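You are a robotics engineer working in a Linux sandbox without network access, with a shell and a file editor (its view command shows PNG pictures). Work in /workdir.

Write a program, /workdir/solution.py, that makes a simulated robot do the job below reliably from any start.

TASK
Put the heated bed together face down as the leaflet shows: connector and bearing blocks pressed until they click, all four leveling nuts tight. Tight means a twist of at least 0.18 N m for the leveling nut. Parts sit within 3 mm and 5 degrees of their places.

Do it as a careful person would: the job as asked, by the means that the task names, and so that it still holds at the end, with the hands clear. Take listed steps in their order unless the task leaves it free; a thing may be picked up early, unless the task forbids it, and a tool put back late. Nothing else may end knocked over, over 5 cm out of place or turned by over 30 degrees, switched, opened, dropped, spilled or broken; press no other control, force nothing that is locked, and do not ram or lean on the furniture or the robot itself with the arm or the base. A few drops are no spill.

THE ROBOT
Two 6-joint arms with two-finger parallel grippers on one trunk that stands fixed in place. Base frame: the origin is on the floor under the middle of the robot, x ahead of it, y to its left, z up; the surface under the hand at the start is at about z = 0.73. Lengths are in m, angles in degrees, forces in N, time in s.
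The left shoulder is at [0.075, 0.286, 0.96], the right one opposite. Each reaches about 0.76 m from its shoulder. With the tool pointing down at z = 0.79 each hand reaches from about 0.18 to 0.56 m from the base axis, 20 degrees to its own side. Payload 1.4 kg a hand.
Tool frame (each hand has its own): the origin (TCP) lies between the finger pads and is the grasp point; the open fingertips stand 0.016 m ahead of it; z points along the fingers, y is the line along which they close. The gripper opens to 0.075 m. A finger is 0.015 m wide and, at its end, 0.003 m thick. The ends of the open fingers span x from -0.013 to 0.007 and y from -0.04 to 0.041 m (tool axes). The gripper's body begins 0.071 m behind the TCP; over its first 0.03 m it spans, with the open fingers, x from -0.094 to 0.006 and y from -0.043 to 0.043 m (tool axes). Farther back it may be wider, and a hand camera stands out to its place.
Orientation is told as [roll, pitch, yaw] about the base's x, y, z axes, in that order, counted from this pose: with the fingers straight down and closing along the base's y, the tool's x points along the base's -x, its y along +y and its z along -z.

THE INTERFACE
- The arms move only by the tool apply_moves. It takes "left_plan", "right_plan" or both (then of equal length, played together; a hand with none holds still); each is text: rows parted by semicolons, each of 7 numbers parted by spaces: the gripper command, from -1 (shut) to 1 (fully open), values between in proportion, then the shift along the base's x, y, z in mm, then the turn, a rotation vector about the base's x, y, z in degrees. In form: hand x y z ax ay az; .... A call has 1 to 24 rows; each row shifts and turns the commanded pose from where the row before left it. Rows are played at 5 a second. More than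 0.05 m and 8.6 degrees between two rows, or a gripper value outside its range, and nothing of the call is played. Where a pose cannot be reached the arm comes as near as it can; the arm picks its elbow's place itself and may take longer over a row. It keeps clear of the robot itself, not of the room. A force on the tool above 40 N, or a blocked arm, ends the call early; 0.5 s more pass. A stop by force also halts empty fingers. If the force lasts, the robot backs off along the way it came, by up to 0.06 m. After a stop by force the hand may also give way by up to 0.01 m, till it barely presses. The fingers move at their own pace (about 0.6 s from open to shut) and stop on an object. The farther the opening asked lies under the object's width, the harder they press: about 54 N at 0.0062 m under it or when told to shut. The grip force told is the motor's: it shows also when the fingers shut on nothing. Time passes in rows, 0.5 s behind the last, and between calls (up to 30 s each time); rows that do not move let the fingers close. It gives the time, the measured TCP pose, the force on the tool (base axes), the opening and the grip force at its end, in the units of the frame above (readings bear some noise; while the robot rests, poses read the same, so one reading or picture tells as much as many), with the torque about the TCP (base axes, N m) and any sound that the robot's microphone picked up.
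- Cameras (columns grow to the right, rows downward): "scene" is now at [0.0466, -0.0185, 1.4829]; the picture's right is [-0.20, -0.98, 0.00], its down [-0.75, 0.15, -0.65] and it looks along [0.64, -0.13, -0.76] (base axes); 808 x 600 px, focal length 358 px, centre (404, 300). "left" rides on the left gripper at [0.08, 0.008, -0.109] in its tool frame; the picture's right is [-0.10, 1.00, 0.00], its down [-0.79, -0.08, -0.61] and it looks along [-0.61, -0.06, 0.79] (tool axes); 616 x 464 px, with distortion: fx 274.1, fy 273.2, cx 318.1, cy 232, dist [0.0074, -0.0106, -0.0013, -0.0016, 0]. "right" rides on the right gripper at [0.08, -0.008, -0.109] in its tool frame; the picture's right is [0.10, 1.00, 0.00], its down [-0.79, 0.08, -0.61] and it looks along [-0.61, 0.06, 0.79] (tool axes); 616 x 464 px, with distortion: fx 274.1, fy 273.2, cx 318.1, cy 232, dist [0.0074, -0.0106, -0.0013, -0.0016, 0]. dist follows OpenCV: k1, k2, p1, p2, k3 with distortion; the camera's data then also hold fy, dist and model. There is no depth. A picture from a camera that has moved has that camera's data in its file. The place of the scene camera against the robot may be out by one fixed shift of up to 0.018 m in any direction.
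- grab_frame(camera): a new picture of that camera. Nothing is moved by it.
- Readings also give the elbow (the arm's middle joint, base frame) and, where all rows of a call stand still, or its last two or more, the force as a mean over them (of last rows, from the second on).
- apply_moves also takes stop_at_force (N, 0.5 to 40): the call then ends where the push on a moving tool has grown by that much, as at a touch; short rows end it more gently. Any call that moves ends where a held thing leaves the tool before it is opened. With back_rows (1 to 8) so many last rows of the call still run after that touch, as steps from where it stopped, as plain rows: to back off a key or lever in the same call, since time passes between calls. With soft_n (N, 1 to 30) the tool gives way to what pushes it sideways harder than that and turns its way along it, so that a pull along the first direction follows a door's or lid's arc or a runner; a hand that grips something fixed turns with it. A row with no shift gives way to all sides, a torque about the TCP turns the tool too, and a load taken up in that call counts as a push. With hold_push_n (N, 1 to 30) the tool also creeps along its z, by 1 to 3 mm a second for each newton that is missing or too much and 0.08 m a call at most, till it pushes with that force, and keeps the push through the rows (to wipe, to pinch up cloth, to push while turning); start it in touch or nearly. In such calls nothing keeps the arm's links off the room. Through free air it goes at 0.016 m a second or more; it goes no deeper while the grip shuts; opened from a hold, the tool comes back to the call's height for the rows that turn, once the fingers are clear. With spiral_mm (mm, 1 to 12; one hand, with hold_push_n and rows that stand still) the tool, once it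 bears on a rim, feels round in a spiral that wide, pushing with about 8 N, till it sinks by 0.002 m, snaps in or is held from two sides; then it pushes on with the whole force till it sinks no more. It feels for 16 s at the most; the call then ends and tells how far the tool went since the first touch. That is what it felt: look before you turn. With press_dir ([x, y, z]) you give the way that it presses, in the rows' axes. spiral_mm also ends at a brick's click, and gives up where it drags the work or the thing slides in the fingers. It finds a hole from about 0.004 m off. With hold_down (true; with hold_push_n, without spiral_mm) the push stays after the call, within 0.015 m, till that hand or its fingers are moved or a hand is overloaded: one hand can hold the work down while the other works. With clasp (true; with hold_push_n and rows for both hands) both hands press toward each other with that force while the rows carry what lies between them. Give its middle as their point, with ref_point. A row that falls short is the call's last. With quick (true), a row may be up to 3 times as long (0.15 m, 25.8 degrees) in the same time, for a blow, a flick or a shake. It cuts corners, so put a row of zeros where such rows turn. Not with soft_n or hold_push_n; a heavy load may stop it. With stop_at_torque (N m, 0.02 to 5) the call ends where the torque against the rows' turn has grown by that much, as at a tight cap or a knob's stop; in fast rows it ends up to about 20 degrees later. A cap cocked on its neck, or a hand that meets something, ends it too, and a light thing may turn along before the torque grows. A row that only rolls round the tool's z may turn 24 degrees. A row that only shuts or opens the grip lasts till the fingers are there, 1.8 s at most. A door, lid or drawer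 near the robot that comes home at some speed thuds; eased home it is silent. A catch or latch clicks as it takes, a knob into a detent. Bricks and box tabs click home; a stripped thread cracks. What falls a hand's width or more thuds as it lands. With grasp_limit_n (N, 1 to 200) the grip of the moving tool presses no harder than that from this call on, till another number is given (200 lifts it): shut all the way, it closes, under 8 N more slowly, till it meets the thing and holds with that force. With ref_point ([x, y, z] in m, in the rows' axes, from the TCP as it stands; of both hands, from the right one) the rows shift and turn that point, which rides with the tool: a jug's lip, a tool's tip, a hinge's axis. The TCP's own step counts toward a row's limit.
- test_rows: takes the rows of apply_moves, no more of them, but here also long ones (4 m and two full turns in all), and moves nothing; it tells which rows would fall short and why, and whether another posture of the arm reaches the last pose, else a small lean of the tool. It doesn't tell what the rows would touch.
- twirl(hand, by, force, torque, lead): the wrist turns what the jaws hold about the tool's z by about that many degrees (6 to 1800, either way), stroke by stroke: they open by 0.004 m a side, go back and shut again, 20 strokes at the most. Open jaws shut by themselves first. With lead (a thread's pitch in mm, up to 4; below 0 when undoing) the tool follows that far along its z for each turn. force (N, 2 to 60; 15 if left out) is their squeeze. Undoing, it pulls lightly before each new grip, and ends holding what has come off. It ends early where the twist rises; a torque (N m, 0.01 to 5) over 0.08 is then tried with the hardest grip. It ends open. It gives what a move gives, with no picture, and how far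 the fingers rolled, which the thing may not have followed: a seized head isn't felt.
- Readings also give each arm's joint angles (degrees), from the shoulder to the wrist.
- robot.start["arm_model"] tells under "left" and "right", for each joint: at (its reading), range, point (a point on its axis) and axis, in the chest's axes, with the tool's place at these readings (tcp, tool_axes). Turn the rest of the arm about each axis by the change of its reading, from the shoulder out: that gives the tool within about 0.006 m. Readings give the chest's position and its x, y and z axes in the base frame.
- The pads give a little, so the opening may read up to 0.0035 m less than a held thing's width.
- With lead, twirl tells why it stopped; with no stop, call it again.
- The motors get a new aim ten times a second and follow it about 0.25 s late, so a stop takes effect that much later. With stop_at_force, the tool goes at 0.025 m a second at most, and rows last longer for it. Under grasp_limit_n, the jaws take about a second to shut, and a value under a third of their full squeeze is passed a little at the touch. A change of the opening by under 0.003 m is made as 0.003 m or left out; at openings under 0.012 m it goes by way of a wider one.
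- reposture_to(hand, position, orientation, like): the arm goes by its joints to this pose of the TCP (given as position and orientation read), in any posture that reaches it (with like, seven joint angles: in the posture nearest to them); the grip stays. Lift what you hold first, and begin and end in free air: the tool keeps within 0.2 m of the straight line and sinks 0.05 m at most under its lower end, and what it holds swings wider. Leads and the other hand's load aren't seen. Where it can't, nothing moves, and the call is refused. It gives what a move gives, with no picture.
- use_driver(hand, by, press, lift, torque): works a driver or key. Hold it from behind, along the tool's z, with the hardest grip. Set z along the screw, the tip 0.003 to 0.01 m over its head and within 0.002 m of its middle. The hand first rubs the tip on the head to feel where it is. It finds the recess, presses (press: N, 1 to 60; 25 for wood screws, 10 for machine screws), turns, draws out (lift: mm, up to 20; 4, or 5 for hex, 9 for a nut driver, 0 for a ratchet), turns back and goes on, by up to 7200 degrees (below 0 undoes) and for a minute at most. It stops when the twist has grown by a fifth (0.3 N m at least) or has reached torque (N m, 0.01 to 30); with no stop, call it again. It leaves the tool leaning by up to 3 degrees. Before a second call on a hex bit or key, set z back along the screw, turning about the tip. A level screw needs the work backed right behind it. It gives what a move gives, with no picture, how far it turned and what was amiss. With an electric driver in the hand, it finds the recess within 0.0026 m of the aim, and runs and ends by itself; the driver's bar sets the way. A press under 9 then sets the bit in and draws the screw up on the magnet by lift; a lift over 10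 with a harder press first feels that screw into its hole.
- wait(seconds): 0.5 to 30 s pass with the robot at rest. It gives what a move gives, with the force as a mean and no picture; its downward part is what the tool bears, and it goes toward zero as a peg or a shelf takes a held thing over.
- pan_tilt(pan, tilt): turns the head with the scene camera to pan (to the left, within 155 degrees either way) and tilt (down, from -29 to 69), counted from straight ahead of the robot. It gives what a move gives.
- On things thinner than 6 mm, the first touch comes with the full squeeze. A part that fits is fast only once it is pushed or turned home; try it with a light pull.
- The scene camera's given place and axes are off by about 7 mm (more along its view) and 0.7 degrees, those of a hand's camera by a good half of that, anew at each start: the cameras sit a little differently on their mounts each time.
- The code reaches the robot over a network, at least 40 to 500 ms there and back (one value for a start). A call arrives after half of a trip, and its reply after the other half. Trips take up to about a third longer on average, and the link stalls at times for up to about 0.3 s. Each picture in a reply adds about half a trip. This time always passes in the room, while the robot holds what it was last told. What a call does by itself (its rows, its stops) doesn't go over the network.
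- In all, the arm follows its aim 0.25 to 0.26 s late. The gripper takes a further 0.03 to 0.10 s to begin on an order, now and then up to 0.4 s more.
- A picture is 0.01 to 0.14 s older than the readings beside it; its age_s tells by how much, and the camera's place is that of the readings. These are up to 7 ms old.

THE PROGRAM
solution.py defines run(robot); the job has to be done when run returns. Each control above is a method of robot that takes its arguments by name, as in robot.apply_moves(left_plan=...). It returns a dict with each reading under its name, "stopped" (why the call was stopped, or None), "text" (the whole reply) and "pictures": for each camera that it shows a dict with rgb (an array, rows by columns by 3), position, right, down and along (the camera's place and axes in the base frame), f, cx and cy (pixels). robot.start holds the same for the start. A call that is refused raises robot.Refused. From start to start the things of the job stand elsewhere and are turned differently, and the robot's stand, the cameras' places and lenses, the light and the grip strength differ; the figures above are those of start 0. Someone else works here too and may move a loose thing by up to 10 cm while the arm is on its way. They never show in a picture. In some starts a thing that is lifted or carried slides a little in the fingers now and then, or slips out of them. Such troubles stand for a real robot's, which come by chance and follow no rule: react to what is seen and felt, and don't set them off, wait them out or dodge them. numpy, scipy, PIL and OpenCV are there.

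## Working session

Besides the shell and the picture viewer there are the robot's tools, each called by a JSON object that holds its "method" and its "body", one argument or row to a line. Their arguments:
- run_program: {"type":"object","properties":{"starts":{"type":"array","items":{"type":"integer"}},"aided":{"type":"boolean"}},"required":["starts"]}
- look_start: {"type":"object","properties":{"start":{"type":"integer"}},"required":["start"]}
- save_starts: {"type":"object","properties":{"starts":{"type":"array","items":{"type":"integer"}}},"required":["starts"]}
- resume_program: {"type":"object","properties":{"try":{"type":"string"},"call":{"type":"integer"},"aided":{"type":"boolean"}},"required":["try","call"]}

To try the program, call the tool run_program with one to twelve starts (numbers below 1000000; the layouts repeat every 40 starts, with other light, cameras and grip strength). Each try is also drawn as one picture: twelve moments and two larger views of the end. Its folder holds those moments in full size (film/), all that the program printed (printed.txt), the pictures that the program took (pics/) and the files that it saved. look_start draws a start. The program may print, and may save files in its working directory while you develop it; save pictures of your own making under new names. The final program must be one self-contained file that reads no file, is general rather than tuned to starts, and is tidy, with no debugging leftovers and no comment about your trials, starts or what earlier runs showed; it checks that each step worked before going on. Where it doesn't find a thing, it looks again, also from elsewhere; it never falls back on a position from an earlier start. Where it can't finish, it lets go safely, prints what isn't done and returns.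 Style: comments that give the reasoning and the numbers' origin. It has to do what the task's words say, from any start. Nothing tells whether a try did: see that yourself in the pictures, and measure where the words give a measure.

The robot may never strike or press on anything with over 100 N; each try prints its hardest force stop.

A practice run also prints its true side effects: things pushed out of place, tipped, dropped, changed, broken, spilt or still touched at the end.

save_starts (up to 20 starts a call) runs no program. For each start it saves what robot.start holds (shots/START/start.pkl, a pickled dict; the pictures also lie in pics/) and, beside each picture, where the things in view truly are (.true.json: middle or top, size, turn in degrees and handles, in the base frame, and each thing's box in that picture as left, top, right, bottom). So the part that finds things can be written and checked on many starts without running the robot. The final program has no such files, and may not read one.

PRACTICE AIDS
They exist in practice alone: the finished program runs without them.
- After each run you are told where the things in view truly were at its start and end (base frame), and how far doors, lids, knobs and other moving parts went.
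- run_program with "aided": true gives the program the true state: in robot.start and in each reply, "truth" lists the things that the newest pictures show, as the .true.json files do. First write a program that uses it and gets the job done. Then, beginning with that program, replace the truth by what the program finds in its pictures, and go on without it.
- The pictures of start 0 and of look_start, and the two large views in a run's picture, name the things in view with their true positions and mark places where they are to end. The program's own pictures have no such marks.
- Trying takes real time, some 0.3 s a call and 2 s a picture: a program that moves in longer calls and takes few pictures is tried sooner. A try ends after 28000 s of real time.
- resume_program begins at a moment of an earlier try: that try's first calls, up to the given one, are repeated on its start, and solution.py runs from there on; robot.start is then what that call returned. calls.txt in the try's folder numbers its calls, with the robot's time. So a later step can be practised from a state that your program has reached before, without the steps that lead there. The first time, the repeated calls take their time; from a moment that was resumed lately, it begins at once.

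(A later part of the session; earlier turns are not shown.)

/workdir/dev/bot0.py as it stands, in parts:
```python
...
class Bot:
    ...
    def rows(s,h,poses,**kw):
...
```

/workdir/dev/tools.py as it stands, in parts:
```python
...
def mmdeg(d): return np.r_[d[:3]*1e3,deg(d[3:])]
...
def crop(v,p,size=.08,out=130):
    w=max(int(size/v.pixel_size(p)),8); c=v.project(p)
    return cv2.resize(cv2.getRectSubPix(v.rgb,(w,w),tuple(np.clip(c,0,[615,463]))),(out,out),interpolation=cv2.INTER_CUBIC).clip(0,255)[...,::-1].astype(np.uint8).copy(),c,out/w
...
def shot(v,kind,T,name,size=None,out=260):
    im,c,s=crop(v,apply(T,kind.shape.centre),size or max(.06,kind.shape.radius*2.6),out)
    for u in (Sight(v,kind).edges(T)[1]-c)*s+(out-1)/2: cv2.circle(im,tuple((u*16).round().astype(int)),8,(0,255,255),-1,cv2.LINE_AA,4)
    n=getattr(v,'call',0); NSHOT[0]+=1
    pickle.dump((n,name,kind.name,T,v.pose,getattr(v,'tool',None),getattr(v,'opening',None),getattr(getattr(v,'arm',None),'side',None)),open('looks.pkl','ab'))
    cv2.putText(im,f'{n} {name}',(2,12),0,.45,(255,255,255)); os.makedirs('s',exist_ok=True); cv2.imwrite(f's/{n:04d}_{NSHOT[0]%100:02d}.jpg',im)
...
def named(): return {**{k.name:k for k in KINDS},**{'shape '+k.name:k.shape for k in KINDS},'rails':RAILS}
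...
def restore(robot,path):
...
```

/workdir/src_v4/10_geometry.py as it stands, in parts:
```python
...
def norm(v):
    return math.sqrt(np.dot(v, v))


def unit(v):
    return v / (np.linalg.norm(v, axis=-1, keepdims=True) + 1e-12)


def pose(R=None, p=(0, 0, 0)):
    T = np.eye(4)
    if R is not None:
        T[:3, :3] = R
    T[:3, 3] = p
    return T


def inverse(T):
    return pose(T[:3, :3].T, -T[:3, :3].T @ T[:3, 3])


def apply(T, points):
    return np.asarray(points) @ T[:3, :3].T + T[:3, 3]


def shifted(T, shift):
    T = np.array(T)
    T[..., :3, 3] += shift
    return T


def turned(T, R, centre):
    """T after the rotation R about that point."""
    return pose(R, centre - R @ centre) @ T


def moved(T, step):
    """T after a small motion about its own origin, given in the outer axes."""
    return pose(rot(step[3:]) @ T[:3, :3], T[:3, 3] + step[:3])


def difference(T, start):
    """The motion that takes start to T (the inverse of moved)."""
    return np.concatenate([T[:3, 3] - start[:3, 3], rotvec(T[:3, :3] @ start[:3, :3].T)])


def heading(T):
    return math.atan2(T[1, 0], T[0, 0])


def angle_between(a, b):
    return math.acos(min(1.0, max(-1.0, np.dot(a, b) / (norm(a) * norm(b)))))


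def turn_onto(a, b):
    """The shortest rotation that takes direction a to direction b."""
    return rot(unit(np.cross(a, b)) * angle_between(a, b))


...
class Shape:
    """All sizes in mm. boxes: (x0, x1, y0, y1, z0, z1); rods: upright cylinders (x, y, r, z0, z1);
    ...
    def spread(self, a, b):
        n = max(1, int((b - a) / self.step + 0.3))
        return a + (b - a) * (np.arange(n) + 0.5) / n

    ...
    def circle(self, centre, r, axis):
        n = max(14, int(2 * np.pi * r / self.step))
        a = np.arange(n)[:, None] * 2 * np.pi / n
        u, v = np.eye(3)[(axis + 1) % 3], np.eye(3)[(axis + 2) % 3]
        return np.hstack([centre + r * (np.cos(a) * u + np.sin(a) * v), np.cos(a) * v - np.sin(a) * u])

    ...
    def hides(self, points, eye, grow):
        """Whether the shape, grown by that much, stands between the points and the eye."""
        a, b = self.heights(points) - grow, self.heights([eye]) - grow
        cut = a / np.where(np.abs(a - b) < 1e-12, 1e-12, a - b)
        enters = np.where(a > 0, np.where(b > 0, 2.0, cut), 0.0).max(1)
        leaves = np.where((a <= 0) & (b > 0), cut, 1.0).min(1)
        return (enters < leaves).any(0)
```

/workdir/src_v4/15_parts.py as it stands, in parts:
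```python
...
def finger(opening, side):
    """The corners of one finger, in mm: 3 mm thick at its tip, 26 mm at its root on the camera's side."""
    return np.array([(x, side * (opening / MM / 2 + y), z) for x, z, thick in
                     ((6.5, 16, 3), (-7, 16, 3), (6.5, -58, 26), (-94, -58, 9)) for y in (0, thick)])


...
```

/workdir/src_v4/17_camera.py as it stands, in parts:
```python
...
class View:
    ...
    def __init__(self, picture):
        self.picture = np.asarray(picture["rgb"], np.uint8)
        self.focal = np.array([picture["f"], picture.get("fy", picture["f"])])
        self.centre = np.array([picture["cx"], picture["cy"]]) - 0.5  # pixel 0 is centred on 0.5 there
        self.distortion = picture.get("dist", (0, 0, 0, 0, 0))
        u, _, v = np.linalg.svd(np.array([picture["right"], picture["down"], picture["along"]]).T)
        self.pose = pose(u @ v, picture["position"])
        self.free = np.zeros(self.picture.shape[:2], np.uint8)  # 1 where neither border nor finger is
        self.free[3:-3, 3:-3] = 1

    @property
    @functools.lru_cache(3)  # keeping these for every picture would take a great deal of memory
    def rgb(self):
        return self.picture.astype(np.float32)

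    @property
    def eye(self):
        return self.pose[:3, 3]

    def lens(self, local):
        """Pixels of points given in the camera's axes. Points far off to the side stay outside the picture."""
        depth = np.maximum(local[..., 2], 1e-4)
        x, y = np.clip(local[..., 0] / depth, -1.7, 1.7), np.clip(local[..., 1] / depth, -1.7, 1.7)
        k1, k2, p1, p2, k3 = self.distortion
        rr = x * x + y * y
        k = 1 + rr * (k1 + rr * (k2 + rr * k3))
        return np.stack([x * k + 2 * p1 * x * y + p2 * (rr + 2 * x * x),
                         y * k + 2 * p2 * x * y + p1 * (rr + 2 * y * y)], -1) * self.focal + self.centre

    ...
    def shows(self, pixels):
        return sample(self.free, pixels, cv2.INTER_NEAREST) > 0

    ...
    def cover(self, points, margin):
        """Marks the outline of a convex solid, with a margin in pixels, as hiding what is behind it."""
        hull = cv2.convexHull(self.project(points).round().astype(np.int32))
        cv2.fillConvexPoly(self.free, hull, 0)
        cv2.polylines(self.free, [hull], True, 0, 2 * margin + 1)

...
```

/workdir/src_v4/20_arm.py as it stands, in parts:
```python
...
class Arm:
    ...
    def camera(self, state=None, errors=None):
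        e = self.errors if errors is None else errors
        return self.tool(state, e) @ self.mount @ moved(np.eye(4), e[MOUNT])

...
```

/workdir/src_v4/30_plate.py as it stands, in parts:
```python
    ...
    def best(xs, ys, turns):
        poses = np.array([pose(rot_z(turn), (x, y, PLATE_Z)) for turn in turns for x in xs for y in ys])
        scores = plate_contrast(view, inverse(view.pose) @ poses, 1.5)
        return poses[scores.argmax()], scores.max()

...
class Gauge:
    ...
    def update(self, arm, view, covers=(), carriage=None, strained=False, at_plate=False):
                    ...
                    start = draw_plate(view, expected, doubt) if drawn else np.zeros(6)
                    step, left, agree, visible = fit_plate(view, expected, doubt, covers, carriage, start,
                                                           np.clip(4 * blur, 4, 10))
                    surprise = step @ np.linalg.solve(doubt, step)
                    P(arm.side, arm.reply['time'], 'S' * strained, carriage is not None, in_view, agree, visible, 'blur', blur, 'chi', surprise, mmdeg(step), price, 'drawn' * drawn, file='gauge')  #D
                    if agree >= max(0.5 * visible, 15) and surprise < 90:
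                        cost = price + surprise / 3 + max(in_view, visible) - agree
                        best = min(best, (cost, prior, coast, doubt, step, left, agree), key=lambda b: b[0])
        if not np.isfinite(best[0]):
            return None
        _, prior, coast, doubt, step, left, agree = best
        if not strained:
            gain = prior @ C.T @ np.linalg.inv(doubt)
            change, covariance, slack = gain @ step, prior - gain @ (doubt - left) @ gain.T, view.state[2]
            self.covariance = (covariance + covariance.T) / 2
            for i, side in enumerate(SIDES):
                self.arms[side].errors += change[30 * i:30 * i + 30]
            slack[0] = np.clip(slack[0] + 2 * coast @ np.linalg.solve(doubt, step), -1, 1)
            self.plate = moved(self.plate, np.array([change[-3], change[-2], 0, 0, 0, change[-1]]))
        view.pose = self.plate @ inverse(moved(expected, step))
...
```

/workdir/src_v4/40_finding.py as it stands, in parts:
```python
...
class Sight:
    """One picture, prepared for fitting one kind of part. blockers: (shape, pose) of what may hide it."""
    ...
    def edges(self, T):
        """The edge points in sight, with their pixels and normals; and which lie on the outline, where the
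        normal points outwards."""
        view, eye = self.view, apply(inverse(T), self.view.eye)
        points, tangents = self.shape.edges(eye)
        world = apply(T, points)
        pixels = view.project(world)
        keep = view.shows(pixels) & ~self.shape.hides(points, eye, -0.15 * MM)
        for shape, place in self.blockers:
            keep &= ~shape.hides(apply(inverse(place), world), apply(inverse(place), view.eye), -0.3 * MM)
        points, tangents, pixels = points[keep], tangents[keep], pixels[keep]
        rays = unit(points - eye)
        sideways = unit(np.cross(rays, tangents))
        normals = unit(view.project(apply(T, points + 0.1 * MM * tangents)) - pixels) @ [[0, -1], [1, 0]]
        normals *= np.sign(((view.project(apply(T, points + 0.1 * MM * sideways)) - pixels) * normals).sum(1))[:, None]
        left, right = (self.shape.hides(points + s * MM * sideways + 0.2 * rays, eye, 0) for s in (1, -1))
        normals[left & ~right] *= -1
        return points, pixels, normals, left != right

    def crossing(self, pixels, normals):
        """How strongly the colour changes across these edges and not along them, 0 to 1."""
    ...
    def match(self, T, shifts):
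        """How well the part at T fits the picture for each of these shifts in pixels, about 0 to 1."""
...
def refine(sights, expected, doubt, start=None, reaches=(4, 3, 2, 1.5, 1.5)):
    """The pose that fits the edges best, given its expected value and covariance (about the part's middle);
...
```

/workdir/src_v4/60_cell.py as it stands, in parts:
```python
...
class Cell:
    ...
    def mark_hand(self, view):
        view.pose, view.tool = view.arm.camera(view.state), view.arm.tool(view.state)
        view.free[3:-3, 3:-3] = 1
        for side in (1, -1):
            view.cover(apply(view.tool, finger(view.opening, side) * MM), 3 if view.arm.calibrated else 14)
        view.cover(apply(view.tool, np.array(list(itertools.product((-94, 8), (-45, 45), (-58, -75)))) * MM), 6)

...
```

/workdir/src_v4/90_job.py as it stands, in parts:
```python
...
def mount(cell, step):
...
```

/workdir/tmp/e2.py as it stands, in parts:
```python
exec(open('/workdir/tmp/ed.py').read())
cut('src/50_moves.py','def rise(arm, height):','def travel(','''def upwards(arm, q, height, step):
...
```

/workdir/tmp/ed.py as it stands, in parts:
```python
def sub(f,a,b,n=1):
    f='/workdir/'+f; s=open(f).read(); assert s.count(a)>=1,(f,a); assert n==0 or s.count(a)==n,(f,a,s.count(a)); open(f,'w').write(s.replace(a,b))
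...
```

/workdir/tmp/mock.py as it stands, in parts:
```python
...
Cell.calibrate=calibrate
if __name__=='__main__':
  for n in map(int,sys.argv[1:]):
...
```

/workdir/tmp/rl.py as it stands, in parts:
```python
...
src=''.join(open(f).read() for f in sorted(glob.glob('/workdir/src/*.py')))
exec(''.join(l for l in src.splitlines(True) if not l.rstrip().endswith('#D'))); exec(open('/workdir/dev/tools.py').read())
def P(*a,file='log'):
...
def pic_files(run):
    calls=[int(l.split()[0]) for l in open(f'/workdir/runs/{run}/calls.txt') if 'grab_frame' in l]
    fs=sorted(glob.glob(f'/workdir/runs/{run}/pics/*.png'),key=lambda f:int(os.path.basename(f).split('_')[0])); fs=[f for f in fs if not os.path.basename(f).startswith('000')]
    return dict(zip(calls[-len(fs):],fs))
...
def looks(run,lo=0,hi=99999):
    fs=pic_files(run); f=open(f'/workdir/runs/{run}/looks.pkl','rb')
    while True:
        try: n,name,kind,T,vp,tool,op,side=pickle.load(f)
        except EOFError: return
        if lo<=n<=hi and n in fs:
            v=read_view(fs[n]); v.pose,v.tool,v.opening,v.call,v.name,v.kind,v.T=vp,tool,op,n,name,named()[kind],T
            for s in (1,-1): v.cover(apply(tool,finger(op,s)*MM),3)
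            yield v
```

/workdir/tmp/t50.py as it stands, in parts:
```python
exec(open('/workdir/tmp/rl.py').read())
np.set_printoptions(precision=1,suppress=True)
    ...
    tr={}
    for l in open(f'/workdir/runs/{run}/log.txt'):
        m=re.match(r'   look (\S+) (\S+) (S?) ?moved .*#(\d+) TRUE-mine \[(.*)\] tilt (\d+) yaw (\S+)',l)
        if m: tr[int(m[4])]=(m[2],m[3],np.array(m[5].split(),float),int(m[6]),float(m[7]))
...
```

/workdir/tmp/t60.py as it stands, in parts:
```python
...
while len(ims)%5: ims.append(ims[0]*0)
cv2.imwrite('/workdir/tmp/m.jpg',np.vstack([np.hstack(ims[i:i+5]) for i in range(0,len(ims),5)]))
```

```bash
cd /workdir; cat > tmp/e1.py <<'E'
exec(open('/workdir/tmp/ed.py').read())
# view.tool follows view.pose
sub('src/17_camera.py','''        self.free[3:-3, 3:-3] = 1

    @property
    @functools''','''        self.free[3:-3, 3:-3] = 1
        self.hand = None  # of a hand camera: the tool's pose in its axes

    @property
    @functools''')
sub('src/17_camera.py','''    def lens(self, local):''','''    @property
    def tool(self):
        return self.pose @ self.hand

    def lens(self, local):''')
sub('src/60_cell.py','''        view.pose, view.tool = view.arm.camera(view.state), view.arm.tool(view.state)
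''','''        view.pose = view.arm.camera(view.state)
        view.hand = inverse(view.pose) @ view.arm.tool(view.state)
''')
sub('src/30_plate.py','''        if not np.isfinite(best[0]):
            return None
''','''        if not np.isfinite(best[0]):
            view.pose = self.plate @ inverse(expected)  # as it was before fit_plate
            return None
''')
sub('src/40_finding.py','''        keep = view.shows(pixels) & ~self.shape.hides(points, eye, -0.15 * MM)
        for shape, place in self.blockers:
            keep &= ~shape.hides(apply(inverse(place), world), apply(inverse(place), view.eye), -0.3 * MM)
        points, tangents, pixels = points[keep], tangents[keep], pixels[keep]
''','''        keep = view.shows(pixels)
        if view.hand is not None:  # what stands out before the fingers is not hidden by them
            on_tool = apply(inverse(view.tool), world)
            keep |= (on_tool[:, 0] > 8 * MM) & (np.linalg.norm(on_tool, axis=1) < 50 * MM)
        keep &= ~self.shape.hides(points, eye, -0.15 * MM)
        for shape, place in self.blockers:
            keep &= ~shape.hides(apply(inverse(place), world), apply(inverse(place), view.eye), -0.3 * MM)
        # Points that crowd together in the picture would count the same evidence many times.
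        keep = np.flatnonzero(keep)
        keep = keep[np.unique(np.floor(pixels[keep] / 2) @ (1, 1024), return_index=True)[1]]
        keep.sort()
        points, tangents, pixels = points[keep], tangents[keep], pixels[keep]
''')
sub('dev/tools.py',"getattr(v,'tool',None),getattr(v,'opening'","None if v.hand is None else v.tool,getattr(v,'opening'")
sub('tmp/rl.py','''v.pose,v.tool,v.opening,v.call,v.name,v.kind,v.T=vp,tool,op,n,name,named()[kind],T
            for s in (1,-1): v.cover(apply(tool,finger(op,s)*MM),3)''','''v.pose,v.opening,v.call,v.name,v.kind,v.T,v.side=vp,op,n,name,named()[kind],T,side
            v.hand=inverse(arms[side].mount@moved(np.eye(4),arms[side].errors[MOUNT]))
            for s in (1,-1): v.cover(apply(v.tool,finger(op,s)*MM),3)''')
sub('tmp/rl.py','''    fs=pic_files(run); f=open''','''    arms=restore(None,sorted(glob.glob(f'/workdir/runs/{run}/c[01]*.pkl'))[-1]).arms
    fs=pic_files(run); f=open''')
E
python3 tmp/e1.py; cat > tmp/t61.py <<'E'
exec(open('/workdir/tmp/rl.py').read())
import time
exec(open('/workdir/tmp/fh.py').read())
def seqs(run):
    tr={}; slid=set()
    for l in open(f'/workdir/runs/{run}/log.txt'):
        m=re.match(r'   look (\S+) (\S+) (S?) ?moved .*#(\d+) TRUE-mine \[(.*)\] tilt (\d+) yaw (\S+)',l)
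        if m: tr[int(m[4])]=(m[2],m[3],np.array(m[5].split(),float)*MM,int(m[6]),float(m[7]))
    cur=None; prior=None
    for v in looks(run):
        if v.name.startswith('take'):
            if cur: yield cur
            cur=None; prior=v
        elif v.call in tr and v.name[0] in '-0123456789' and prior is not None and v.kind is prior.kind:
            if cur is None: cur=[prior.T]
            v.truth=tr[v.call]; cur.append(v)
    if cur: yield cur
if __name__=='__main__':
  ims=[]; rows=collections.defaultdict(list)
  for run in sys.argv[1:]:
    for T0,*vs in seqs(run):
        kind=vs[0].kind; v=vs[0]
        on=inverse(v.tool)@T0
        ax=max((s*np.eye(3)[i] for i in (0,1) for s in (1,-1)),key=lambda a:(on[:3,:3]@a)[1]) if kind.period else unit(on[1,:3]*(1,1,0))
        point=apply(inverse(on),(0,0,.009)); 
        c=kind.shape.centre if kind is not RELIEF else np.array([22,0 if abs(ax[1])>.5 else 20,0])*MM
        if kind is CARRIAGE and abs(ax[0])>.5: c=np.array([55*np.sign(point[0]),0,0])*MM
        point=point-ax*((point-c)@ax)
        seen=v.hand@squared(on,ax,point)
        for i,v in enumerate(vs[:14]):
            T,score=fit_held(Sight(v,kind),v.pose@seen,point,i==0,True)
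            d=difference(T,v.pose@seen); seen=inverse(v.pose)@T
            onp,S,gap,tilt,yaw=v.truth
            ray=unit(apply(T,kind.shape.centre)-v.eye)
            e=apply(v.T,kind.shape.centre)+gap-apply(T,kind.shape.centre)
            t_new,t_old=[deg(angle_between(X[:3,2],UP)) for X in (T,v.T)]
            dy=yaw-deg((heading(T)-heading(v.T)+np.pi)%(2*np.pi)-np.pi)
            if norm(d[:3])>1.5*MM or norm(d[3:])>rad(4) or (i==0 and score<.4) or abs(t_new-tilt)>5: print(run,v.call,i,kind.name,S,onp,'score %.2f was %s'%(score,v.name[:4]),'moved',mmdeg(d),'tilt true %d new %.0f old %.0f'%(tilt,t_new,t_old),'err',e*1e3,'old',gap*1e3)
            if i==0 or norm(d[3:])>rad(4):
                im,c,s=crop(v,apply(T,kind.shape.centre),max(.05,kind.shape.radius*2.4),200)
                for u in (Sight(v,kind).edges(T)[1]-c)*s+99.5: cv2.circle(im,tuple((u*16).round().astype(int)),8,(0,255,255),-1,cv2.LINE_AA,4)
                cv2.putText(im,f'{run[-2:]} {v.call} {i} {score:.2f}',(2,12),0,.45,(255,255,255)); ims.append(im)
            if onp not in('0','None') and not S: rows[kind.name].append((norm(e-ray*(e@ray))*1e3,norm(gap-ray*(gap@ray))*1e3,abs(t_new-tilt),abs(t_old-tilt),abs(dy)*(kind.period>0)*(tilt<20),abs(yaw)*(kind.period>0)*(tilt<20),score))
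  np.set_printoptions(precision=2)
  for k,a in rows.items(): print(k,len(a),'across new/old, tilt new/old, yaw new/old, score',np.mean(a,0),np.percentile(a,90,axis=0))
  ims=ims[:48]
  while len(ims)%8: ims.append(ims[0]*0)
  cv2.imwrite('/workdir/tmp/m.jpg',np.vstack([np.hstack(ims[i:i+8]) for i in range(0,len(ims),8)]))
E
cat > tmp/fh.py <<'E'
def squared(on_tool, closing, point):
    """The pose on the tool after the pads have turned the part square to themselves and centred it."""
    pinch = apply(on_tool, point)
    return shifted(turned(on_tool, turn_onto(on_tool[:3, :3] @ closing, np.eye(3)[1]), pinch), -pinch * (0, 1, 0))

def fit_held(sight, expected, point, fresh, slid):
    closing, pinch = sight.view.tool[:3, 1], apply(expected, point)
    level = unit(np.cross(closing, UP))
    axes = np.array([level, closing, np.cross(level, closing)]).T  # level between the pads, across them, up
    doubt = functools.partial(spread, axes=axes, lever=apply(expected, sight.shape.centre) - pinch)
    T, score = expected, sight.score(expected)
    if fresh:
        starts = [shifted(T, axes @ (a, b, 0) * MM) for a in np.arange(-3, 3.1, 0.75) for b in np.arange(-2, 2.1, 1)]
        start = max(starts, key=lambda S: sight.score(S) - 15 * norm((S - T)[:3, 3]))
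        return refine([sight], start, doubt((0.7, 1, 0.3), (0.4, 1, 0.4)), reaches=(3, 2, 1.5))
    refit = refine([sight], T, doubt((0.05, 0.3, 0.4), (0.2, 1, 0.2)))
    T, score = refit if refit[1] > score + 0.05 else (T, score)
    if slid or score < FITS:
        def worth(S):
            change = difference(S @ pose(p=point), expected @ pose(p=point))
            return sight.score(S) - 0.008 * deg(norm(change[3:])) - 0.008 * norm(change[:3]) / MM
        starts = [shifted(turned(expected, rot(closing * swing), pinch), axes[:, 2] * slide)
                  for swing in rad(np.arange(-28, 29, 7)) for slide in np.arange(-9, 6.1, 0.75) * MM]
        refit = refine([sight], max(starts, key=worth), doubt((0.1, 0.5, 1), (0.2, 3, 0.2)))
        T, score = refit if worth(refit[0]) > score + 0.1 else (T, score)
    return T, score
E
OMP_NUM_THREADS=1 timeout 550 python3 -u tmp/t61.py 027_start33 027_start39 027_start4 2>&1 | cut -c1-230
```

```text
027_start33 263 1 short spacer  141 score 0.66 was 0.66 moved [-1.  -0.4 -1.  -3.1  4.9 -0. ] tilt true 1 new 6 old 7 err [0.1 0.1 1.4] old [0.8 1.  0.6]
027_start33 266 2 short spacer  137 score 0.59 was 0.56 moved [0. 0. 0. 0. 0. 0.] tilt true 7 new 1 old 0 err [-0.5 -0.5  0.5] old [ 0.2  0.5 -0.2]
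027_start33 277 6 short spacer  140 score 0.57 was 0.59 moved [0. 0. 0. 0. 0. 0.] tilt true 6 new 1 old 0 err [-0.2  0.1  1.1] old [-0.2  0.7  1.1]
027_start33 444 0 bearing block  0 score 0.45 was 0.65 moved [-1.6  0.6  0.1 -0.3  0.2 -0. ] tilt true 0 new 179 old 162 err [-0.6  2.7  0.3] old [-2.6  2.7  5.6]
027_start33 448 1 bearing block  0 score 0.30 was 0.48 moved [0. 0. 0. 0. 0. 0.] tilt true 85 new 95 old 76 err [1.6 2.4 0.6] old [ 1.9 -2.7  3. ]
027_start33 470 0 bearing block  0 score 0.61 was 0.23 moved [-0.1  1.6 -0.4 -1.7  0.1  0. ] tilt true 90 new 90 old 91 err [ 3.2  1.  -0.6] old [ 1.   2.6 -0.7]
027_start33 559 4 bearing block  127 score 0.57 was 0.55 moved [ 0.2  0.2  1.6 -0.  -0.8  0.1] tilt true 12 new 13 old 51 err [-1.1  0.5  0.5] old [0.7 1.  1.7]
027_start33 568 6 bearing block S 98 score 0.46 was 0.72 moved [-0.3 -0.  -1.6  0.1  1.  -0. ] tilt true 12 new 12 old 43 err [1.5 0.1 1.7] old [ 0.7  0.1 16.5]
027_start4 649 0 bearing block  98 score 0.50 was 0.55 moved [ 0.1 -0.4  0.  -0.1  0.1  0. ] tilt true 0 new 179 old 179 err [-3.6 -2.  -1. ] old [-4.  -1.9 -1. ]
027_start4 653 1 bearing block  0 score 0.50 was 0.50 moved [0. 0. 0. 0. 0. 0.] tilt true 84 new 96 old 96 err [-1.4 -0.2  2.9] old [-1.8 -0.2  3. ]
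tall spacer 39 across new/old, tilt new/old, yaw new/old, score [0.79 0.88 0.39 1.72 0.   0.   0.6 ] [1.43 1.5  0.73 2.07 0.   0.   0.7 ]
strain relief 19 across new/old, tilt new/old, yaw new/old, score [1.29 1.17 0.42 1.8  0.4  1.63 0.68] [1.92 1.95 0.86 2.37 0.67 3.   0.8 ]
connector 20 across new/old, tilt new/old, yaw new/old, score [1.04 1.71 0.76 4.17 0.38 0.8  0.63] [1.86 2.76 1.49 5.55 0.55 2.   0.82]
short spacer 11 across new/old, tilt new/old, yaw new/old, score [1.01 1.03 2.68 3.39 0.   0.   0.62] [1.34 1.35 5.2  5.9  0.   0.   0.67]
carriage 8 across new/old, tilt new/old, yaw new/old, score [0.8  0.82 0.21 0.23 0.31 0.25 0.84] [0.94 0.98 0.47 0.52 0.95 1.   0.91]
bearing block 34 across new/old, tilt new/old, yaw new/old, score [ 1.05  2.29  6.28 11.62  0.78  0.76  0.57] [ 1.8   4.    2.89 29.92  1.48  1.7   0.67]
leveling nut 46 across new/old, tilt new/old, yaw new/old, score [0.72 0.72 1.16 1.16 0.   0.   0.72] [1.26 1.21 2.09 2.01 0.   0.   0.84]
```

View /workdir/tmp/m.jpg

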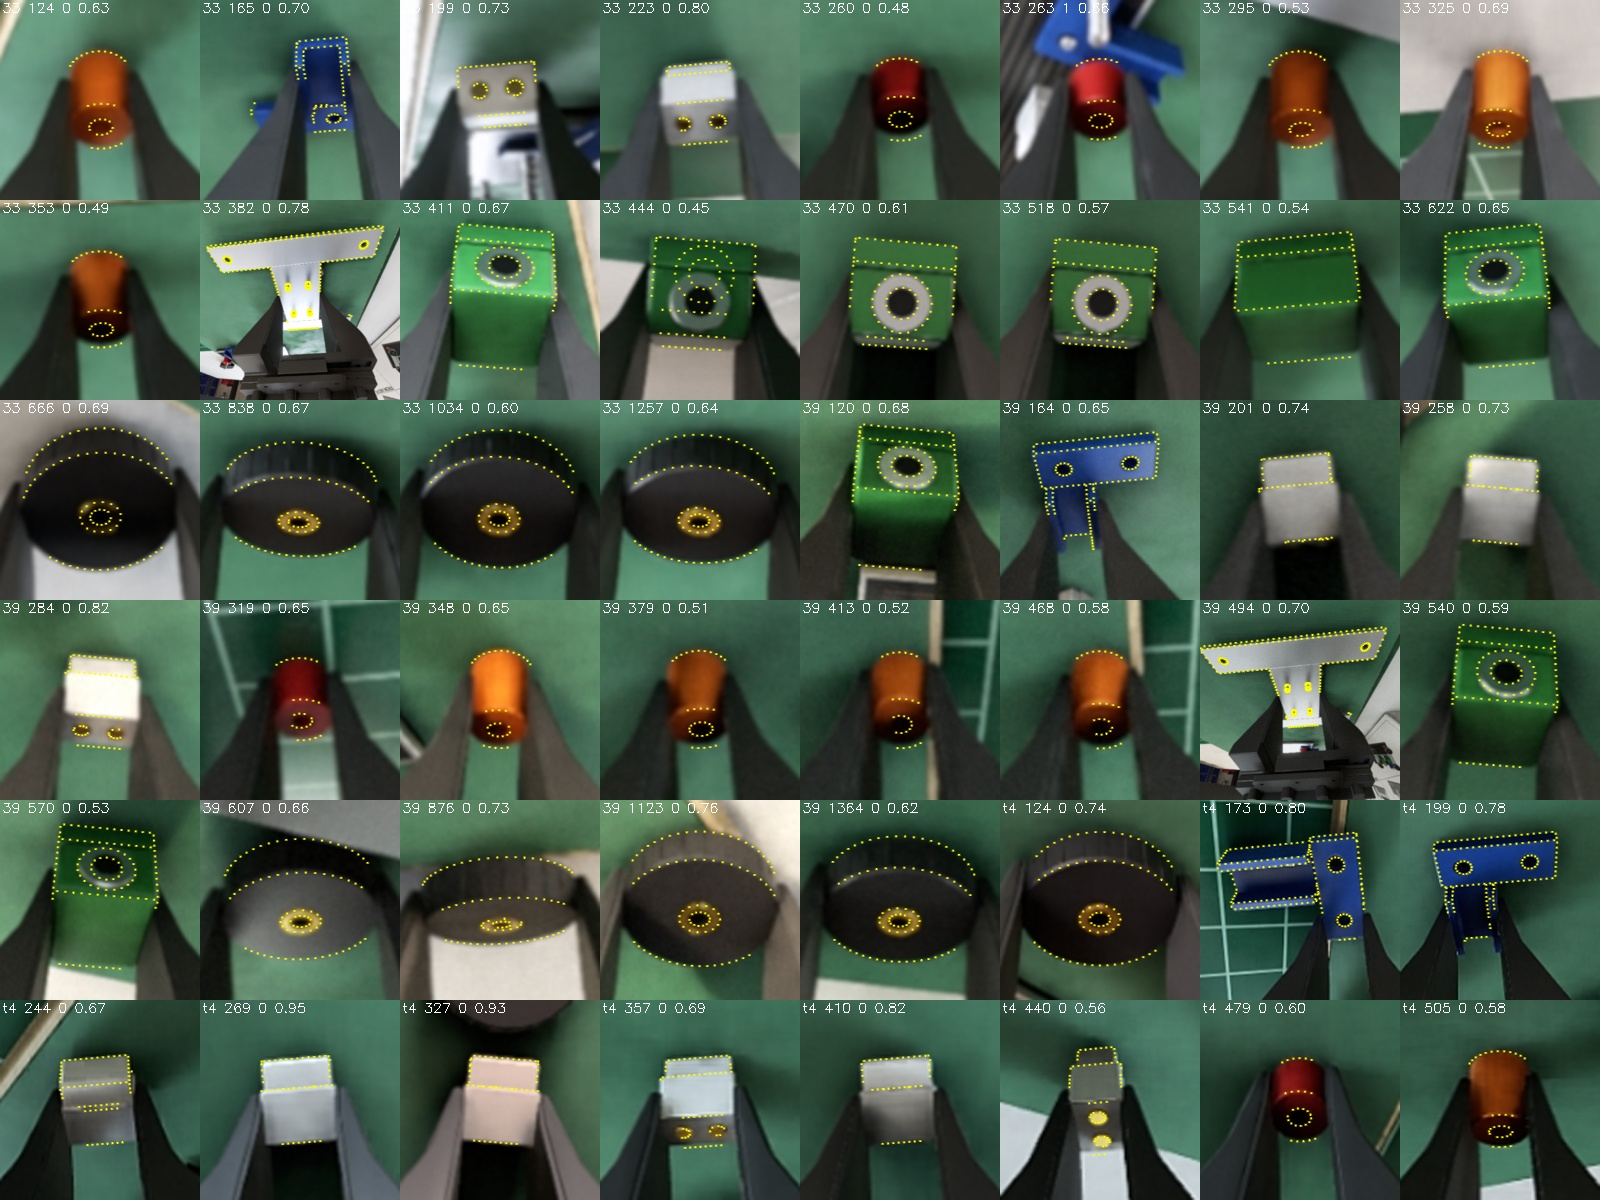

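```bash
cd /workdir; cat > tmp/t62.py <<'E'
__name__='x'
exec(open('/workdir/tmp/t61.py').read())
rng=np.random.default_rng(0); rows=collections.defaultdict(list)
for run in sys.argv[1:]:
    for T0,*vs in seqs(run):
        kind=vs[0].kind; v=vs[0]
        if len(vs)<2 or T0[2,2]<-.5: continue
        on=inverse(v.tool)@T0
        ax=max((s*np.eye(3)[i] for i in (0,1) for s in (1,-1)),key=lambda a:(on[:3,:3]@a)[1]) if kind.period else unit(on[1,:3]*(1,1,0))
        point=apply(inverse(on),(0,0,.009)); 
        c=kind.shape.centre if kind is not RELIEF else np.array([22,0 if abs(ax[1])>.5 else 20,0])*MM
        point=point-ax*((point-c)@ax)
        seen=v.hand@squared(on,ax,point)
        seen=inverse(v.pose)@fit_held(Sight(v,kind),v.pose@seen,point,True,True)[0]
        for v in vs[1:3]:
            s=Sight(v,kind); T,score=fit_held(s,v.pose@seen,point,False,True)
            for slide,swing in ((2,0),(3.5,0),(6,0),(4,8),(1,-16)):
                E=shifted(turned(T,rot(v.tool[:3,1]*rad(swing)),apply(T,point)),slide*MM*UP)
                G,sc=fit_held(s,E,point,False,True); d=difference(G,T)
                rows[kind.name,slide,swing].append((norm(d[:3])*1e3,deg(norm(d[3:]))))
np.set_printoptions(precision=1)
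for k,a in sorted(rows.items()): a=np.array(a); print(k,len(a),'mean',a.mean(0),'bad',int(((a[:,0]>1.5)|(a[:,1]>6)).sum()))
E
OMP_NUM_THREADS=1 timeout 570 python3 -u tmp/t62.py 027_start8 027_start21 027_start4 2>&1 | cut -c1-230
```

```text
('bearing block', 1, -16) 11 mean [ 3.1 11.6] bad 8
('bearing block', 2, 0) 11 mean [0.7 1.4] bad 1
('bearing block', 3.5, 0) 11 mean [0.6 0.7] bad 2
('bearing block', 4, 8) 11 mean [0.4 1.4] bad 0
('bearing block', 6, 0) 11 mean [0.3 0.8] bad 0
('carriage', 1, -16) 6 mean [0.3 0.2] bad 0
('carriage', 2, 0) 6 mean [0.2 0.1] bad 0
('carriage', 3.5, 0) 6 mean [0.1 0.1] bad 0
('carriage', 4, 8) 6 mean [0.1 0.1] bad 0
('carriage', 6, 0) 6 mean [0.1 0.1] bad 0
('connector', 1, -16) 15 mean [2.3 7. ] bad 8
('connector', 2, 0) 15 mean [0.6 0.5] bad 2
('connector', 3.5, 0) 15 mean [0.5 0.8] bad 2
('connector', 4, 8) 15 mean [1.7 3.8] bad 5
('connector', 6, 0) 15 mean [0.6 0.6] bad 1
('leveling nut', 1, -16) 13 mean [0.2 0.4] bad 0
('leveling nut', 2, 0) 13 mean [0.3 0.7] bad 0
('leveling nut', 3.5, 0) 13 mean [0.2 0.5] bad 0
('leveling nut', 4, 8) 13 mean [0.2 0.5] bad 0
('leveling nut', 6, 0) 13 mean [0.2 0.5] bad 0
('short spacer', 1, -16) 6 mean [ 2.  11.1] bad 4
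('short spacer', 2, 0) 6 mean [0.6 2.3] bad 0
('short spacer', 3.5, 0) 6 mean [0.6 2.7] bad 0
('short spacer', 4, 8) 6 mean [0.7 3.4] bad 0
('short spacer', 6, 0) 6 mean [0.6 2.7] bad 0
('strain relief', 1, -16) 7 mean [3.6 9.5] bad 4
('strain relief', 2, 0) 7 mean [0.5 0.5] bad 0
('strain relief', 3.5, 0) 7 mean [0.4 0.4] bad 0
('strain relief', 4, 8) 7 mean [0.7 2.1] bad 2
('strain relief', 6, 0) 7 mean [0.4 0.4] bad 0
('tall spacer', 1, -16) 19 mean [ 3.1 13.1] bad 14
('tall spacer', 2, 0) 19 mean [0.4 0.6] bad 0
('tall spacer', 3.5, 0) 19 mean [0.3 0.8] bad 0
('tall spacer', 4, 8) 19 mean [0.3 1. ] bad 0
('tall spacer', 6, 0) 19 mean [0.3 0.8] bad 0
```

```bash
cd /workdir; python3 - <<'E'
s=open('tmp/fh.py').read()
i=s.index("    if slid or score < FITS:")
s=s[:i]+'''    if slid or score < FITS:
        best = (score + 0.08, T, score)
        for swing in rad(np.arange(-27, 28, 9)):
            swung = turned(expected, rot(closing * swing), pinch)
            start = max((shifted(swung, axes[:, 2] * slide) for slide in np.arange(-9, 6.1, 0.75) * MM), key=sight.score)
            S, fit = refine([sight], start, doubt((0.1, 0.5, 1), (0.2, 3, 0.2)), reaches=(3, 2, 1.5))
            change = difference(S @ pose(p=point), expected @ pose(p=point))
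            best = max(best, (fit - PEN * deg(norm(change[3:])) - 0.006 * norm(change[:3]) / MM, S, fit), key=lambda b: b[0])
        _, T, score = best
    return T, score
PEN=float(os.environ.get('PEN',.005))
'''
open('tmp/fh.py','w').write(s)
E
export OMP_NUM_THREADS=1; (timeout 570 python3 -u tmp/t62.py 027_start8 027_start4 > tmp/o1.txt 2>&1 &) ; timeout 560 python3 -u tmp/t61.py 027_start33 027_start39 027_start8 027_start21 2>&1 | cut -c1-200; cat tmp/o1.txt
```

```text
027_start33 263 1 short spacer  141 score 0.67 was 0.66 moved [-1.  -0.4 -1.  -3.1  5.  -0. ] tilt true 1 new 6 old 7 err [0.1 0.1 1.4] old [0.8 1.  0.6]
027_start33 266 2 short spacer  137 score 0.59 was 0.56 moved [0. 0. 0. 0. 0. 0.] tilt true 7 new 1 old 0 err [-0.5 -0.4  0.5] old [ 0.2  0.5 -0.2]
027_start33 270 3 short spacer S 136 score 0.61 was 0.57 moved [0. 0. 0. 0. 0. 0.] tilt true 6 new 1 old 0 err [-0.5 -0.3  1.2] old [0.3 0.6 0.5]
027_start33 277 6 short spacer  140 score 0.58 was 0.59 moved [0. 0. 0. 0. 0. 0.] tilt true 6 new 1 old 0 err [-0.2  0.2  1.1] old [-0.2  0.7  1.1]
027_start33 444 0 bearing block  0 score 0.45 was 0.65 moved [-1.6  0.6  0.1 -0.3  0.2 -0. ] tilt true 0 new 179 old 162 err [-0.6  2.7  0.3] old [-2.6  2.7  5.6]
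027_start33 448 1 bearing block  0 score 0.30 was 0.48 moved [0. 0. 0. 0. 0. 0.] tilt true 85 new 95 old 76 err [1.6 2.4 0.6] old [ 1.9 -2.7  3. ]
027_start33 470 0 bearing block  0 score 0.61 was 0.23 moved [-0.1  1.6 -0.4 -1.7  0.1  0. ] tilt true 90 new 90 old 91 err [ 3.2  1.  -0.6] old [ 1.   2.6 -0.7]
027_start33 545 1 bearing block  132 score 0.74 was 0.75 moved [-2.6 -0.1  0.4 -0.3 11.2 -0. ] tilt true 4 new 12 old 13 err [-0.5  0.2  0.9] old [0.1 0.4 0.4]
027_start33 551 2 bearing block  129 score 0.54 was 0.25 moved [  4.    0.1   2.7   0.5 -17.    0.2] tilt true 9 new 18 old 1 err [-1.3  0.2 -1.2] old [-0.3  0.4  0.4]
027_start33 554 3 bearing block  130 score 0.50 was 0.52 moved [0. 0. 0. 0. 0. 0.] tilt true 9 new 18 old 27 err [-0.8  0.8 -1.5] old [0.9 1.2 8.2]
027_start33 559 4 bearing block  127 score 0.50 was 0.55 moved [0. 0. 0. 0. 0. 0.] tilt true 12 new 21 old 51 err [-1.2  0.9 -1.1] old [0.7 1.  1.7]
027_start33 563 5 bearing block S 119 score 0.47 was 0.66 moved [0. 0. 0. 0. 0. 0.] tilt true 12 new 21 old 36 err [-0.7  0.4 -1.6] old [ 0.9  0.3 11. ]
027_start33 568 6 bearing block S 98 score 0.42 was 0.72 moved [0. 0. 0. 0. 0. 0.] tilt true 12 new 21 old 43 err [ 1.4  0.5 -1.5] old [ 0.7  0.1 16.5]
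027_start33 571 7 bearing block  140 score 0.33 was 0.34 moved [0. 0. 0. 0. 0. 0.] tilt true 10 new 19 old 45 err [-1.  0. -1.] old [-0.9 -0.8 17. ]
027_start33 574 8 bearing block  129 score 0.45 was 0.23 moved [-0.1  0.1 -0.4  0.3  0.5  0. ] tilt true 1 new 7 old 56 err [-1.2  0.1 -0.5] old [ 1.7 -1.7 16.8]
027_start39 262 1 connector  30 score 0.87 was 0.71 moved [ 1.3  2.1 -0.   7.6 -4.4  0. ] tilt true 12 new 3 old 12 err [ 0.1 -1.5  1.6] old [ 0.8 -0.2  1.9]
027_start8 140 0 strain relief  0 score 0.75 was 0.70 moved [ 0.2  1.3 -0.8  0.9 -0.1  0.1] tilt true 0 new 0 old 1 err [-0.1 -0.4  2. ] old [0.3 0.7 0.2]
027_start8 230 1 connector  54 score 0.66 was 0.53 moved [ 1.3 -2.2  1.  -7.2 -4.2  0. ] tilt true 6 new 0 old 8 err [-0.4  1.6  0.3] old [-0.2  1.1  1.7]
027_start21 179 0 connector  0 score 0.69 was 0.71 moved [ 2.3  0.6 -0.4 -0.2  1.3 -0. ] tilt true 90 new 89 old 88 err [-0.7 -2.3  0.8] old [ 1.6 -1.7  0.3]
027_start21 334 0 tall spacer  0 score 0.67 was 0.54 moved [ 1.7 -2.1 -0.2  1.4  1.3  0. ] tilt true 0 new 1 old 2 err [-2.8 -0.2  0.4] old [-0.  -1.5 -0.9]
tall spacer 53 across new/old, tilt new/old, yaw new/old, score [0.78 0.99 0.47 1.73 0.   0.   0.6 ] [1.37 1.65 0.9  2.31 0.   0.   0.7 ]
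strain relief 26 across new/old, tilt new/old, yaw new/old, score [1.4  1.32 0.4  1.36 0.41 1.19 0.68] [1.91 1.8  0.82 2.26 1.05 2.5  0.76]
connector 15 across new/old, tilt new/old, yaw new/old, score [0.78 0.87 1.57 1.15 0.39 0.4  0.65] [1.3  1.43 4.18 2.56 0.84 1.6  0.8 ]
short spacer 13 across new/old, tilt new/old, yaw new/old, score [0.89 0.98 2.81 3.8  0.   0.   0.66] [1.31 1.35 5.22 5.87 0.   0.   0.77]
carriage 11 across new/old, tilt new/old, yaw new/old, score [0.74 0.75 0.29 0.28 0.29 0.27 0.85] [1.05 1.03 0.52 0.57 0.95 1.   0.89]
bearing block 47 across new/old, tilt new/old, yaw new/old, score [1.04 2.09 1.83 5.08 0.75 1.32 0.6 ] [ 1.69  2.25  6.89 10.75  1.22  3.    0.67]
leveling nut 64 across new/old, tilt new/old, yaw new/old, score [0.79 0.79 1.18 1.18 0.   0.   0.7 ] [1.28 1.22 2.22 2.25 0.   0.   0.81]
('bearing block', 1, -16) 9 mean [1.2 3.8] bad 2
('bearing block', 2, 0) 9 mean [0.6 1.5] bad 1
('bearing block', 3.5, 0) 9 mean [0.7 0.7] bad 2
('bearing block', 4, 8) 9 mean [0.7 2.5] bad 2
('bearing block', 6, 0) 9 mean [0.4 0.8] bad 0
('carriage', 1, -16) 4 mean [1.1 1.4] bad 0
('carriage', 2, 0) 4 mean [0.3 0.1] bad 0
('carriage', 3.5, 0) 4 mean [0.2 0.1] bad 0
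('carriage', 4, 8) 4 mean [0.3 0.1] bad 0
('carriage', 6, 0) 4 mean [0.2 0.1] bad 0
('connector', 1, -16) 12 mean [1.1 3.5] bad 3
('connector', 2, 0) 12 mean [0.3 0.6] bad 0
('connector', 3.5, 0) 12 mean [0.1 0.3] bad 0
('connector', 4, 8) 12 mean [1.8 5.6] bad 4
('connector', 6, 0) 12 mean [0.2 0.7] bad 0
('leveling nut', 1, -16) 13 mean [0.2 0.4] bad 0
('leveling nut', 2, 0) 13 mean [0.3 0.6] bad 0
('leveling nut', 3.5, 0) 13 mean [0.2 0.4] bad 0
('leveling nut', 4, 8) 13 mean [0.2 0.5] bad 0
('leveling nut', 6, 0) 13 mean [0.2 0.3] bad 0
('short spacer', 1, -16) 4 mean [0.5 2.5] bad 0
('short spacer', 2, 0) 4 mean [0.5 1.7] bad 0
('short spacer', 3.5, 0) 4 mean [0.4 2.1] bad 0
('short spacer', 4, 8) 4 mean [0.6 3.1] bad 0
('short spacer', 6, 0) 4 mean [0.5 2.6] bad 0
('strain relief', 1, -16) 5 mean [0.6 0.4] bad 0
('strain relief', 2, 0) 5 mean [0.4 0.5] bad 0
('strain relief', 3.5, 0) 5 mean [0.4 0.3] bad 0
('strain relief', 4, 8) 5 mean [0.5 0.9] bad 0
('strain relief', 6, 0) 5 mean [0.4 0.3] bad 0
('tall spacer', 1, -16) 13 mean [1.5 6.4] bad 3
('tall spacer', 2, 0) 13 mean [0.4 1. ] bad 0
('tall spacer', 3.5, 0) 13 mean [0.3 1.1] bad 0
('tall spacer', 4, 8) 13 mean [0.3 1.1] bad 0
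('tall spacer', 6, 0) 13 mean [0.3 1.1] bad 0
```

```bash
cd /workdir; cat > tmp/t63.py <<'E'
__name__='x'
exec(open('/workdir/tmp/t61.py').read())
import copy
data=collections.defaultdict(list)
for run in sys.argv[1:]:
    for T0,*vs in seqs(run):
        kind=vs[0].kind; v=vs[0]
        if T0[2,2]<-.5 or kind in (CARRIAGE,): continue
        on=inverse(v.tool)@T0
        ax=max((s*np.eye(3)[i] for i in (0,1) for s in (1,-1)),key=lambda a:(on[:3,:3]@a)[1]) if kind.period else unit(on[1,:3]*(1,1,0))
        point=apply(inverse(on),(0,0,.009)); 
        c=kind.shape.centre if kind is not RELIEF else np.array([22,0 if abs(ax[1])>.5 else 20,0])*MM
        point=point-ax*((point-c)@ax)
        seen=v.hand@squared(on,ax,point)
        seen=inverse(v.pose)@fit_held(Sight(v,kind),v.pose@seen,point,True,True)[0]
        for v in vs[:2]: data[kind].append((v,v.pose@seen))
def blk(b,top=0): return Shape([(-13+b,13-b,-16+b,16-b,b,25-b+top)],rings=[((0,y,16),r,1) for y in (-16.4,16.4) for r in (4,7.5)],lines=list(zip(SEAM,SEAM[1:]+SEAM[:1])),step=2)
def con(b,top=0): return Shape([(-9+b,9-b,-6+b,6-b,7+b,20-b+top),(-8+b,8-b,-4.5+b,4.5-b,b,7+b)],rings=[((x,0,20+top),1.8,2) for x in (-4.2,4.2)],step=1.3)
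def spc(h): return lambda b,top=0: Shape(rods=[(0,0,8-b,b,h-b+top)],rings=[((0,0,z),2.8,2) for z in (0,h+top)])
def nut(b,top=0): return Shape(rods=[(0,0,19-b,3+b,12.4-b+top),(0,0,7,0,3+b)],rings=[((0,0,12.6+top),r,2) for r in (2.5,4.9)],step=2)
np.set_printoptions(precision=2)
for kind,mk in ((BLOCK,blk),(CONNECTOR,con),(SHORT_SPACER,spc(13)),(TALL_SPACER,spc(18)),(NUT,nut)):
    S=[(Sight(v,kind),T) for v,T in data[kind][:24]]
    for b,top in ((0,0),(.2,0),(.4,0),(.6,0),(.8,0),(.3,-.6),(.3,.6),(0,-.6),(0,.6)):
        sh=mk(b,top); out=[]
        for s,T in S:
            s.shape=sh
            G,sc=refine([s],T,spread(1,.2),reaches=(3,2,1.5,1.5))
            y=s.view.tool[:3,1]; ax=np.array([unit(np.cross(y,UP)),y,UP]).T
            G2,sc2=refine([s],G,spread(1,(.2,5,.2),ax),reaches=(3,2,1.5,1.5))
            out.append((sc,sc2,deg(difference(G2,G)[3:]@y)*np.sign((apply(T,sh.centre)-s.view.eye)@np.cross(y,UP))))
        print(kind.name,len(S),b,top,np.mean(out,0),'swing sd %.1f'%np.std(out,0)[2])
E
OMP_NUM_THREADS=1 timeout 570 python3 -u tmp/t63.py 027_start8 027_start21 027_start4 027_start33 027_start39 2>&1 | cut -c1-230
```

```text
bearing block 24 0 0 [0.62 0.63 0.27] swing sd 0.8
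bearing block 24 0.2 0 [0.63 0.63 0.32] swing sd 0.7
bearing block 24 0.4 0 [0.63 0.64 0.62] swing sd 0.6
bearing block 24 0.6 0 [0.59 0.6  0.49] swing sd 0.7
bearing block 24 0.8 0 [0.56 0.57 0.14] swing sd 0.9
bearing block 24 0.3 -0.6 [0.64 0.65 0.56] swing sd 1.2
bearing block 24 0.3 0.6 [0.61 0.62 0.45] swing sd 0.9
bearing block 24 0 -0.6 [0.63 0.64 0.45] swing sd 0.8
bearing block 24 0 0.6 [0.6  0.61 0.14] swing sd 1.3
connector 24 0 0 [ 0.73  0.74 -0.1 ] swing sd 1.2
connector 24 0.2 0 [ 0.72  0.72 -0.1 ] swing sd 1.2
connector 24 0.4 0 [ 0.69  0.7  -0.3 ] swing sd 1.7
connector 24 0.6 0 [ 0.64  0.65 -0.01] swing sd 2.0
connector 24 0.8 0 [ 0.56  0.57 -0.94] swing sd 2.2
connector 24 0.3 -0.6 [0.69 0.7  0.31] swing sd 1.8
connector 24 0.3 0.6 [0.72 0.72 0.27] swing sd 0.6
connector 24 0 -0.6 [0.72 0.72 0.68] swing sd 1.9
connector 24 0 0.6 [0.71 0.72 0.32] swing sd 1.8
short spacer 10 0 0 [0.63 0.68 1.92] swing sd 1.2
short spacer 10 0.2 0 [0.67 0.72 2.16] swing sd 1.6
short spacer 10 0.4 0 [0.7  0.73 1.99] swing sd 1.6
short spacer 10 0.6 0 [0.67 0.67 0.45] swing sd 2.1
short spacer 10 0.8 0 [ 0.61  0.59 -0.22] swing sd 2.0
short spacer 10 0.3 -0.6 [0.67 0.7  1.41] swing sd 1.7
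short spacer 10 0.3 0.6 [0.69 0.71 0.88] swing sd 1.5
short spacer 10 0 -0.6 [0.64 0.71 3.25] swing sd 1.5
short spacer 10 0 0.6 [0.59 0.63 0.84] swing sd 1.7
tall spacer 24 0 0 [0.65 0.67 1.06] swing sd 1.3
tall spacer 24 0.2 0 [0.66 0.68 1.24] swing sd 1.2
tall spacer 24 0.4 0 [0.65 0.67 1.48] swing sd 1.4
tall spacer 24 0.6 0 [0.6  0.61 1.26] swing sd 2.5
tall spacer 24 0.8 0 [0.53 0.55 1.58] swing sd 3.7
tall spacer 24 0.3 -0.6 [0.61 0.64 1.8 ] swing sd 1.5
tall spacer 24 0.3 0.6 [0.68 0.68 0.5 ] swing sd 1.0
tall spacer 24 0 -0.6 [0.64 0.67 2.01] swing sd 1.6
tall spacer 24 0 0.6 [ 0.64  0.67 -0.08] swing sd 1.3
leveling nut 24 0 0 [0.7  0.72 0.49] swing sd 1.1
leveling nut 24 0.2 0 [0.71 0.72 0.39] swing sd 0.7
leveling nut 24 0.4 0 [0.71 0.71 0.14] swing sd 0.6
leveling nut 24 0.6 0 [ 0.69  0.7  -0.3 ] swing sd 0.7
leveling nut 24 0.8 0 [ 0.67  0.67 -1.09] swing sd 1.1
leveling nut 24 0.3 -0.6 [0.69 0.69 0.11] swing sd 0.7
leveling nut 24 0.3 0.6 [0.73 0.74 0.43] swing sd 1.1
leveling nut 24 0 -0.6 [ 0.68  0.68 -0.01] swing sd 0.7
leveling nut 24 0 0.6 [0.72 0.75 0.55] swing sd 1.0
```

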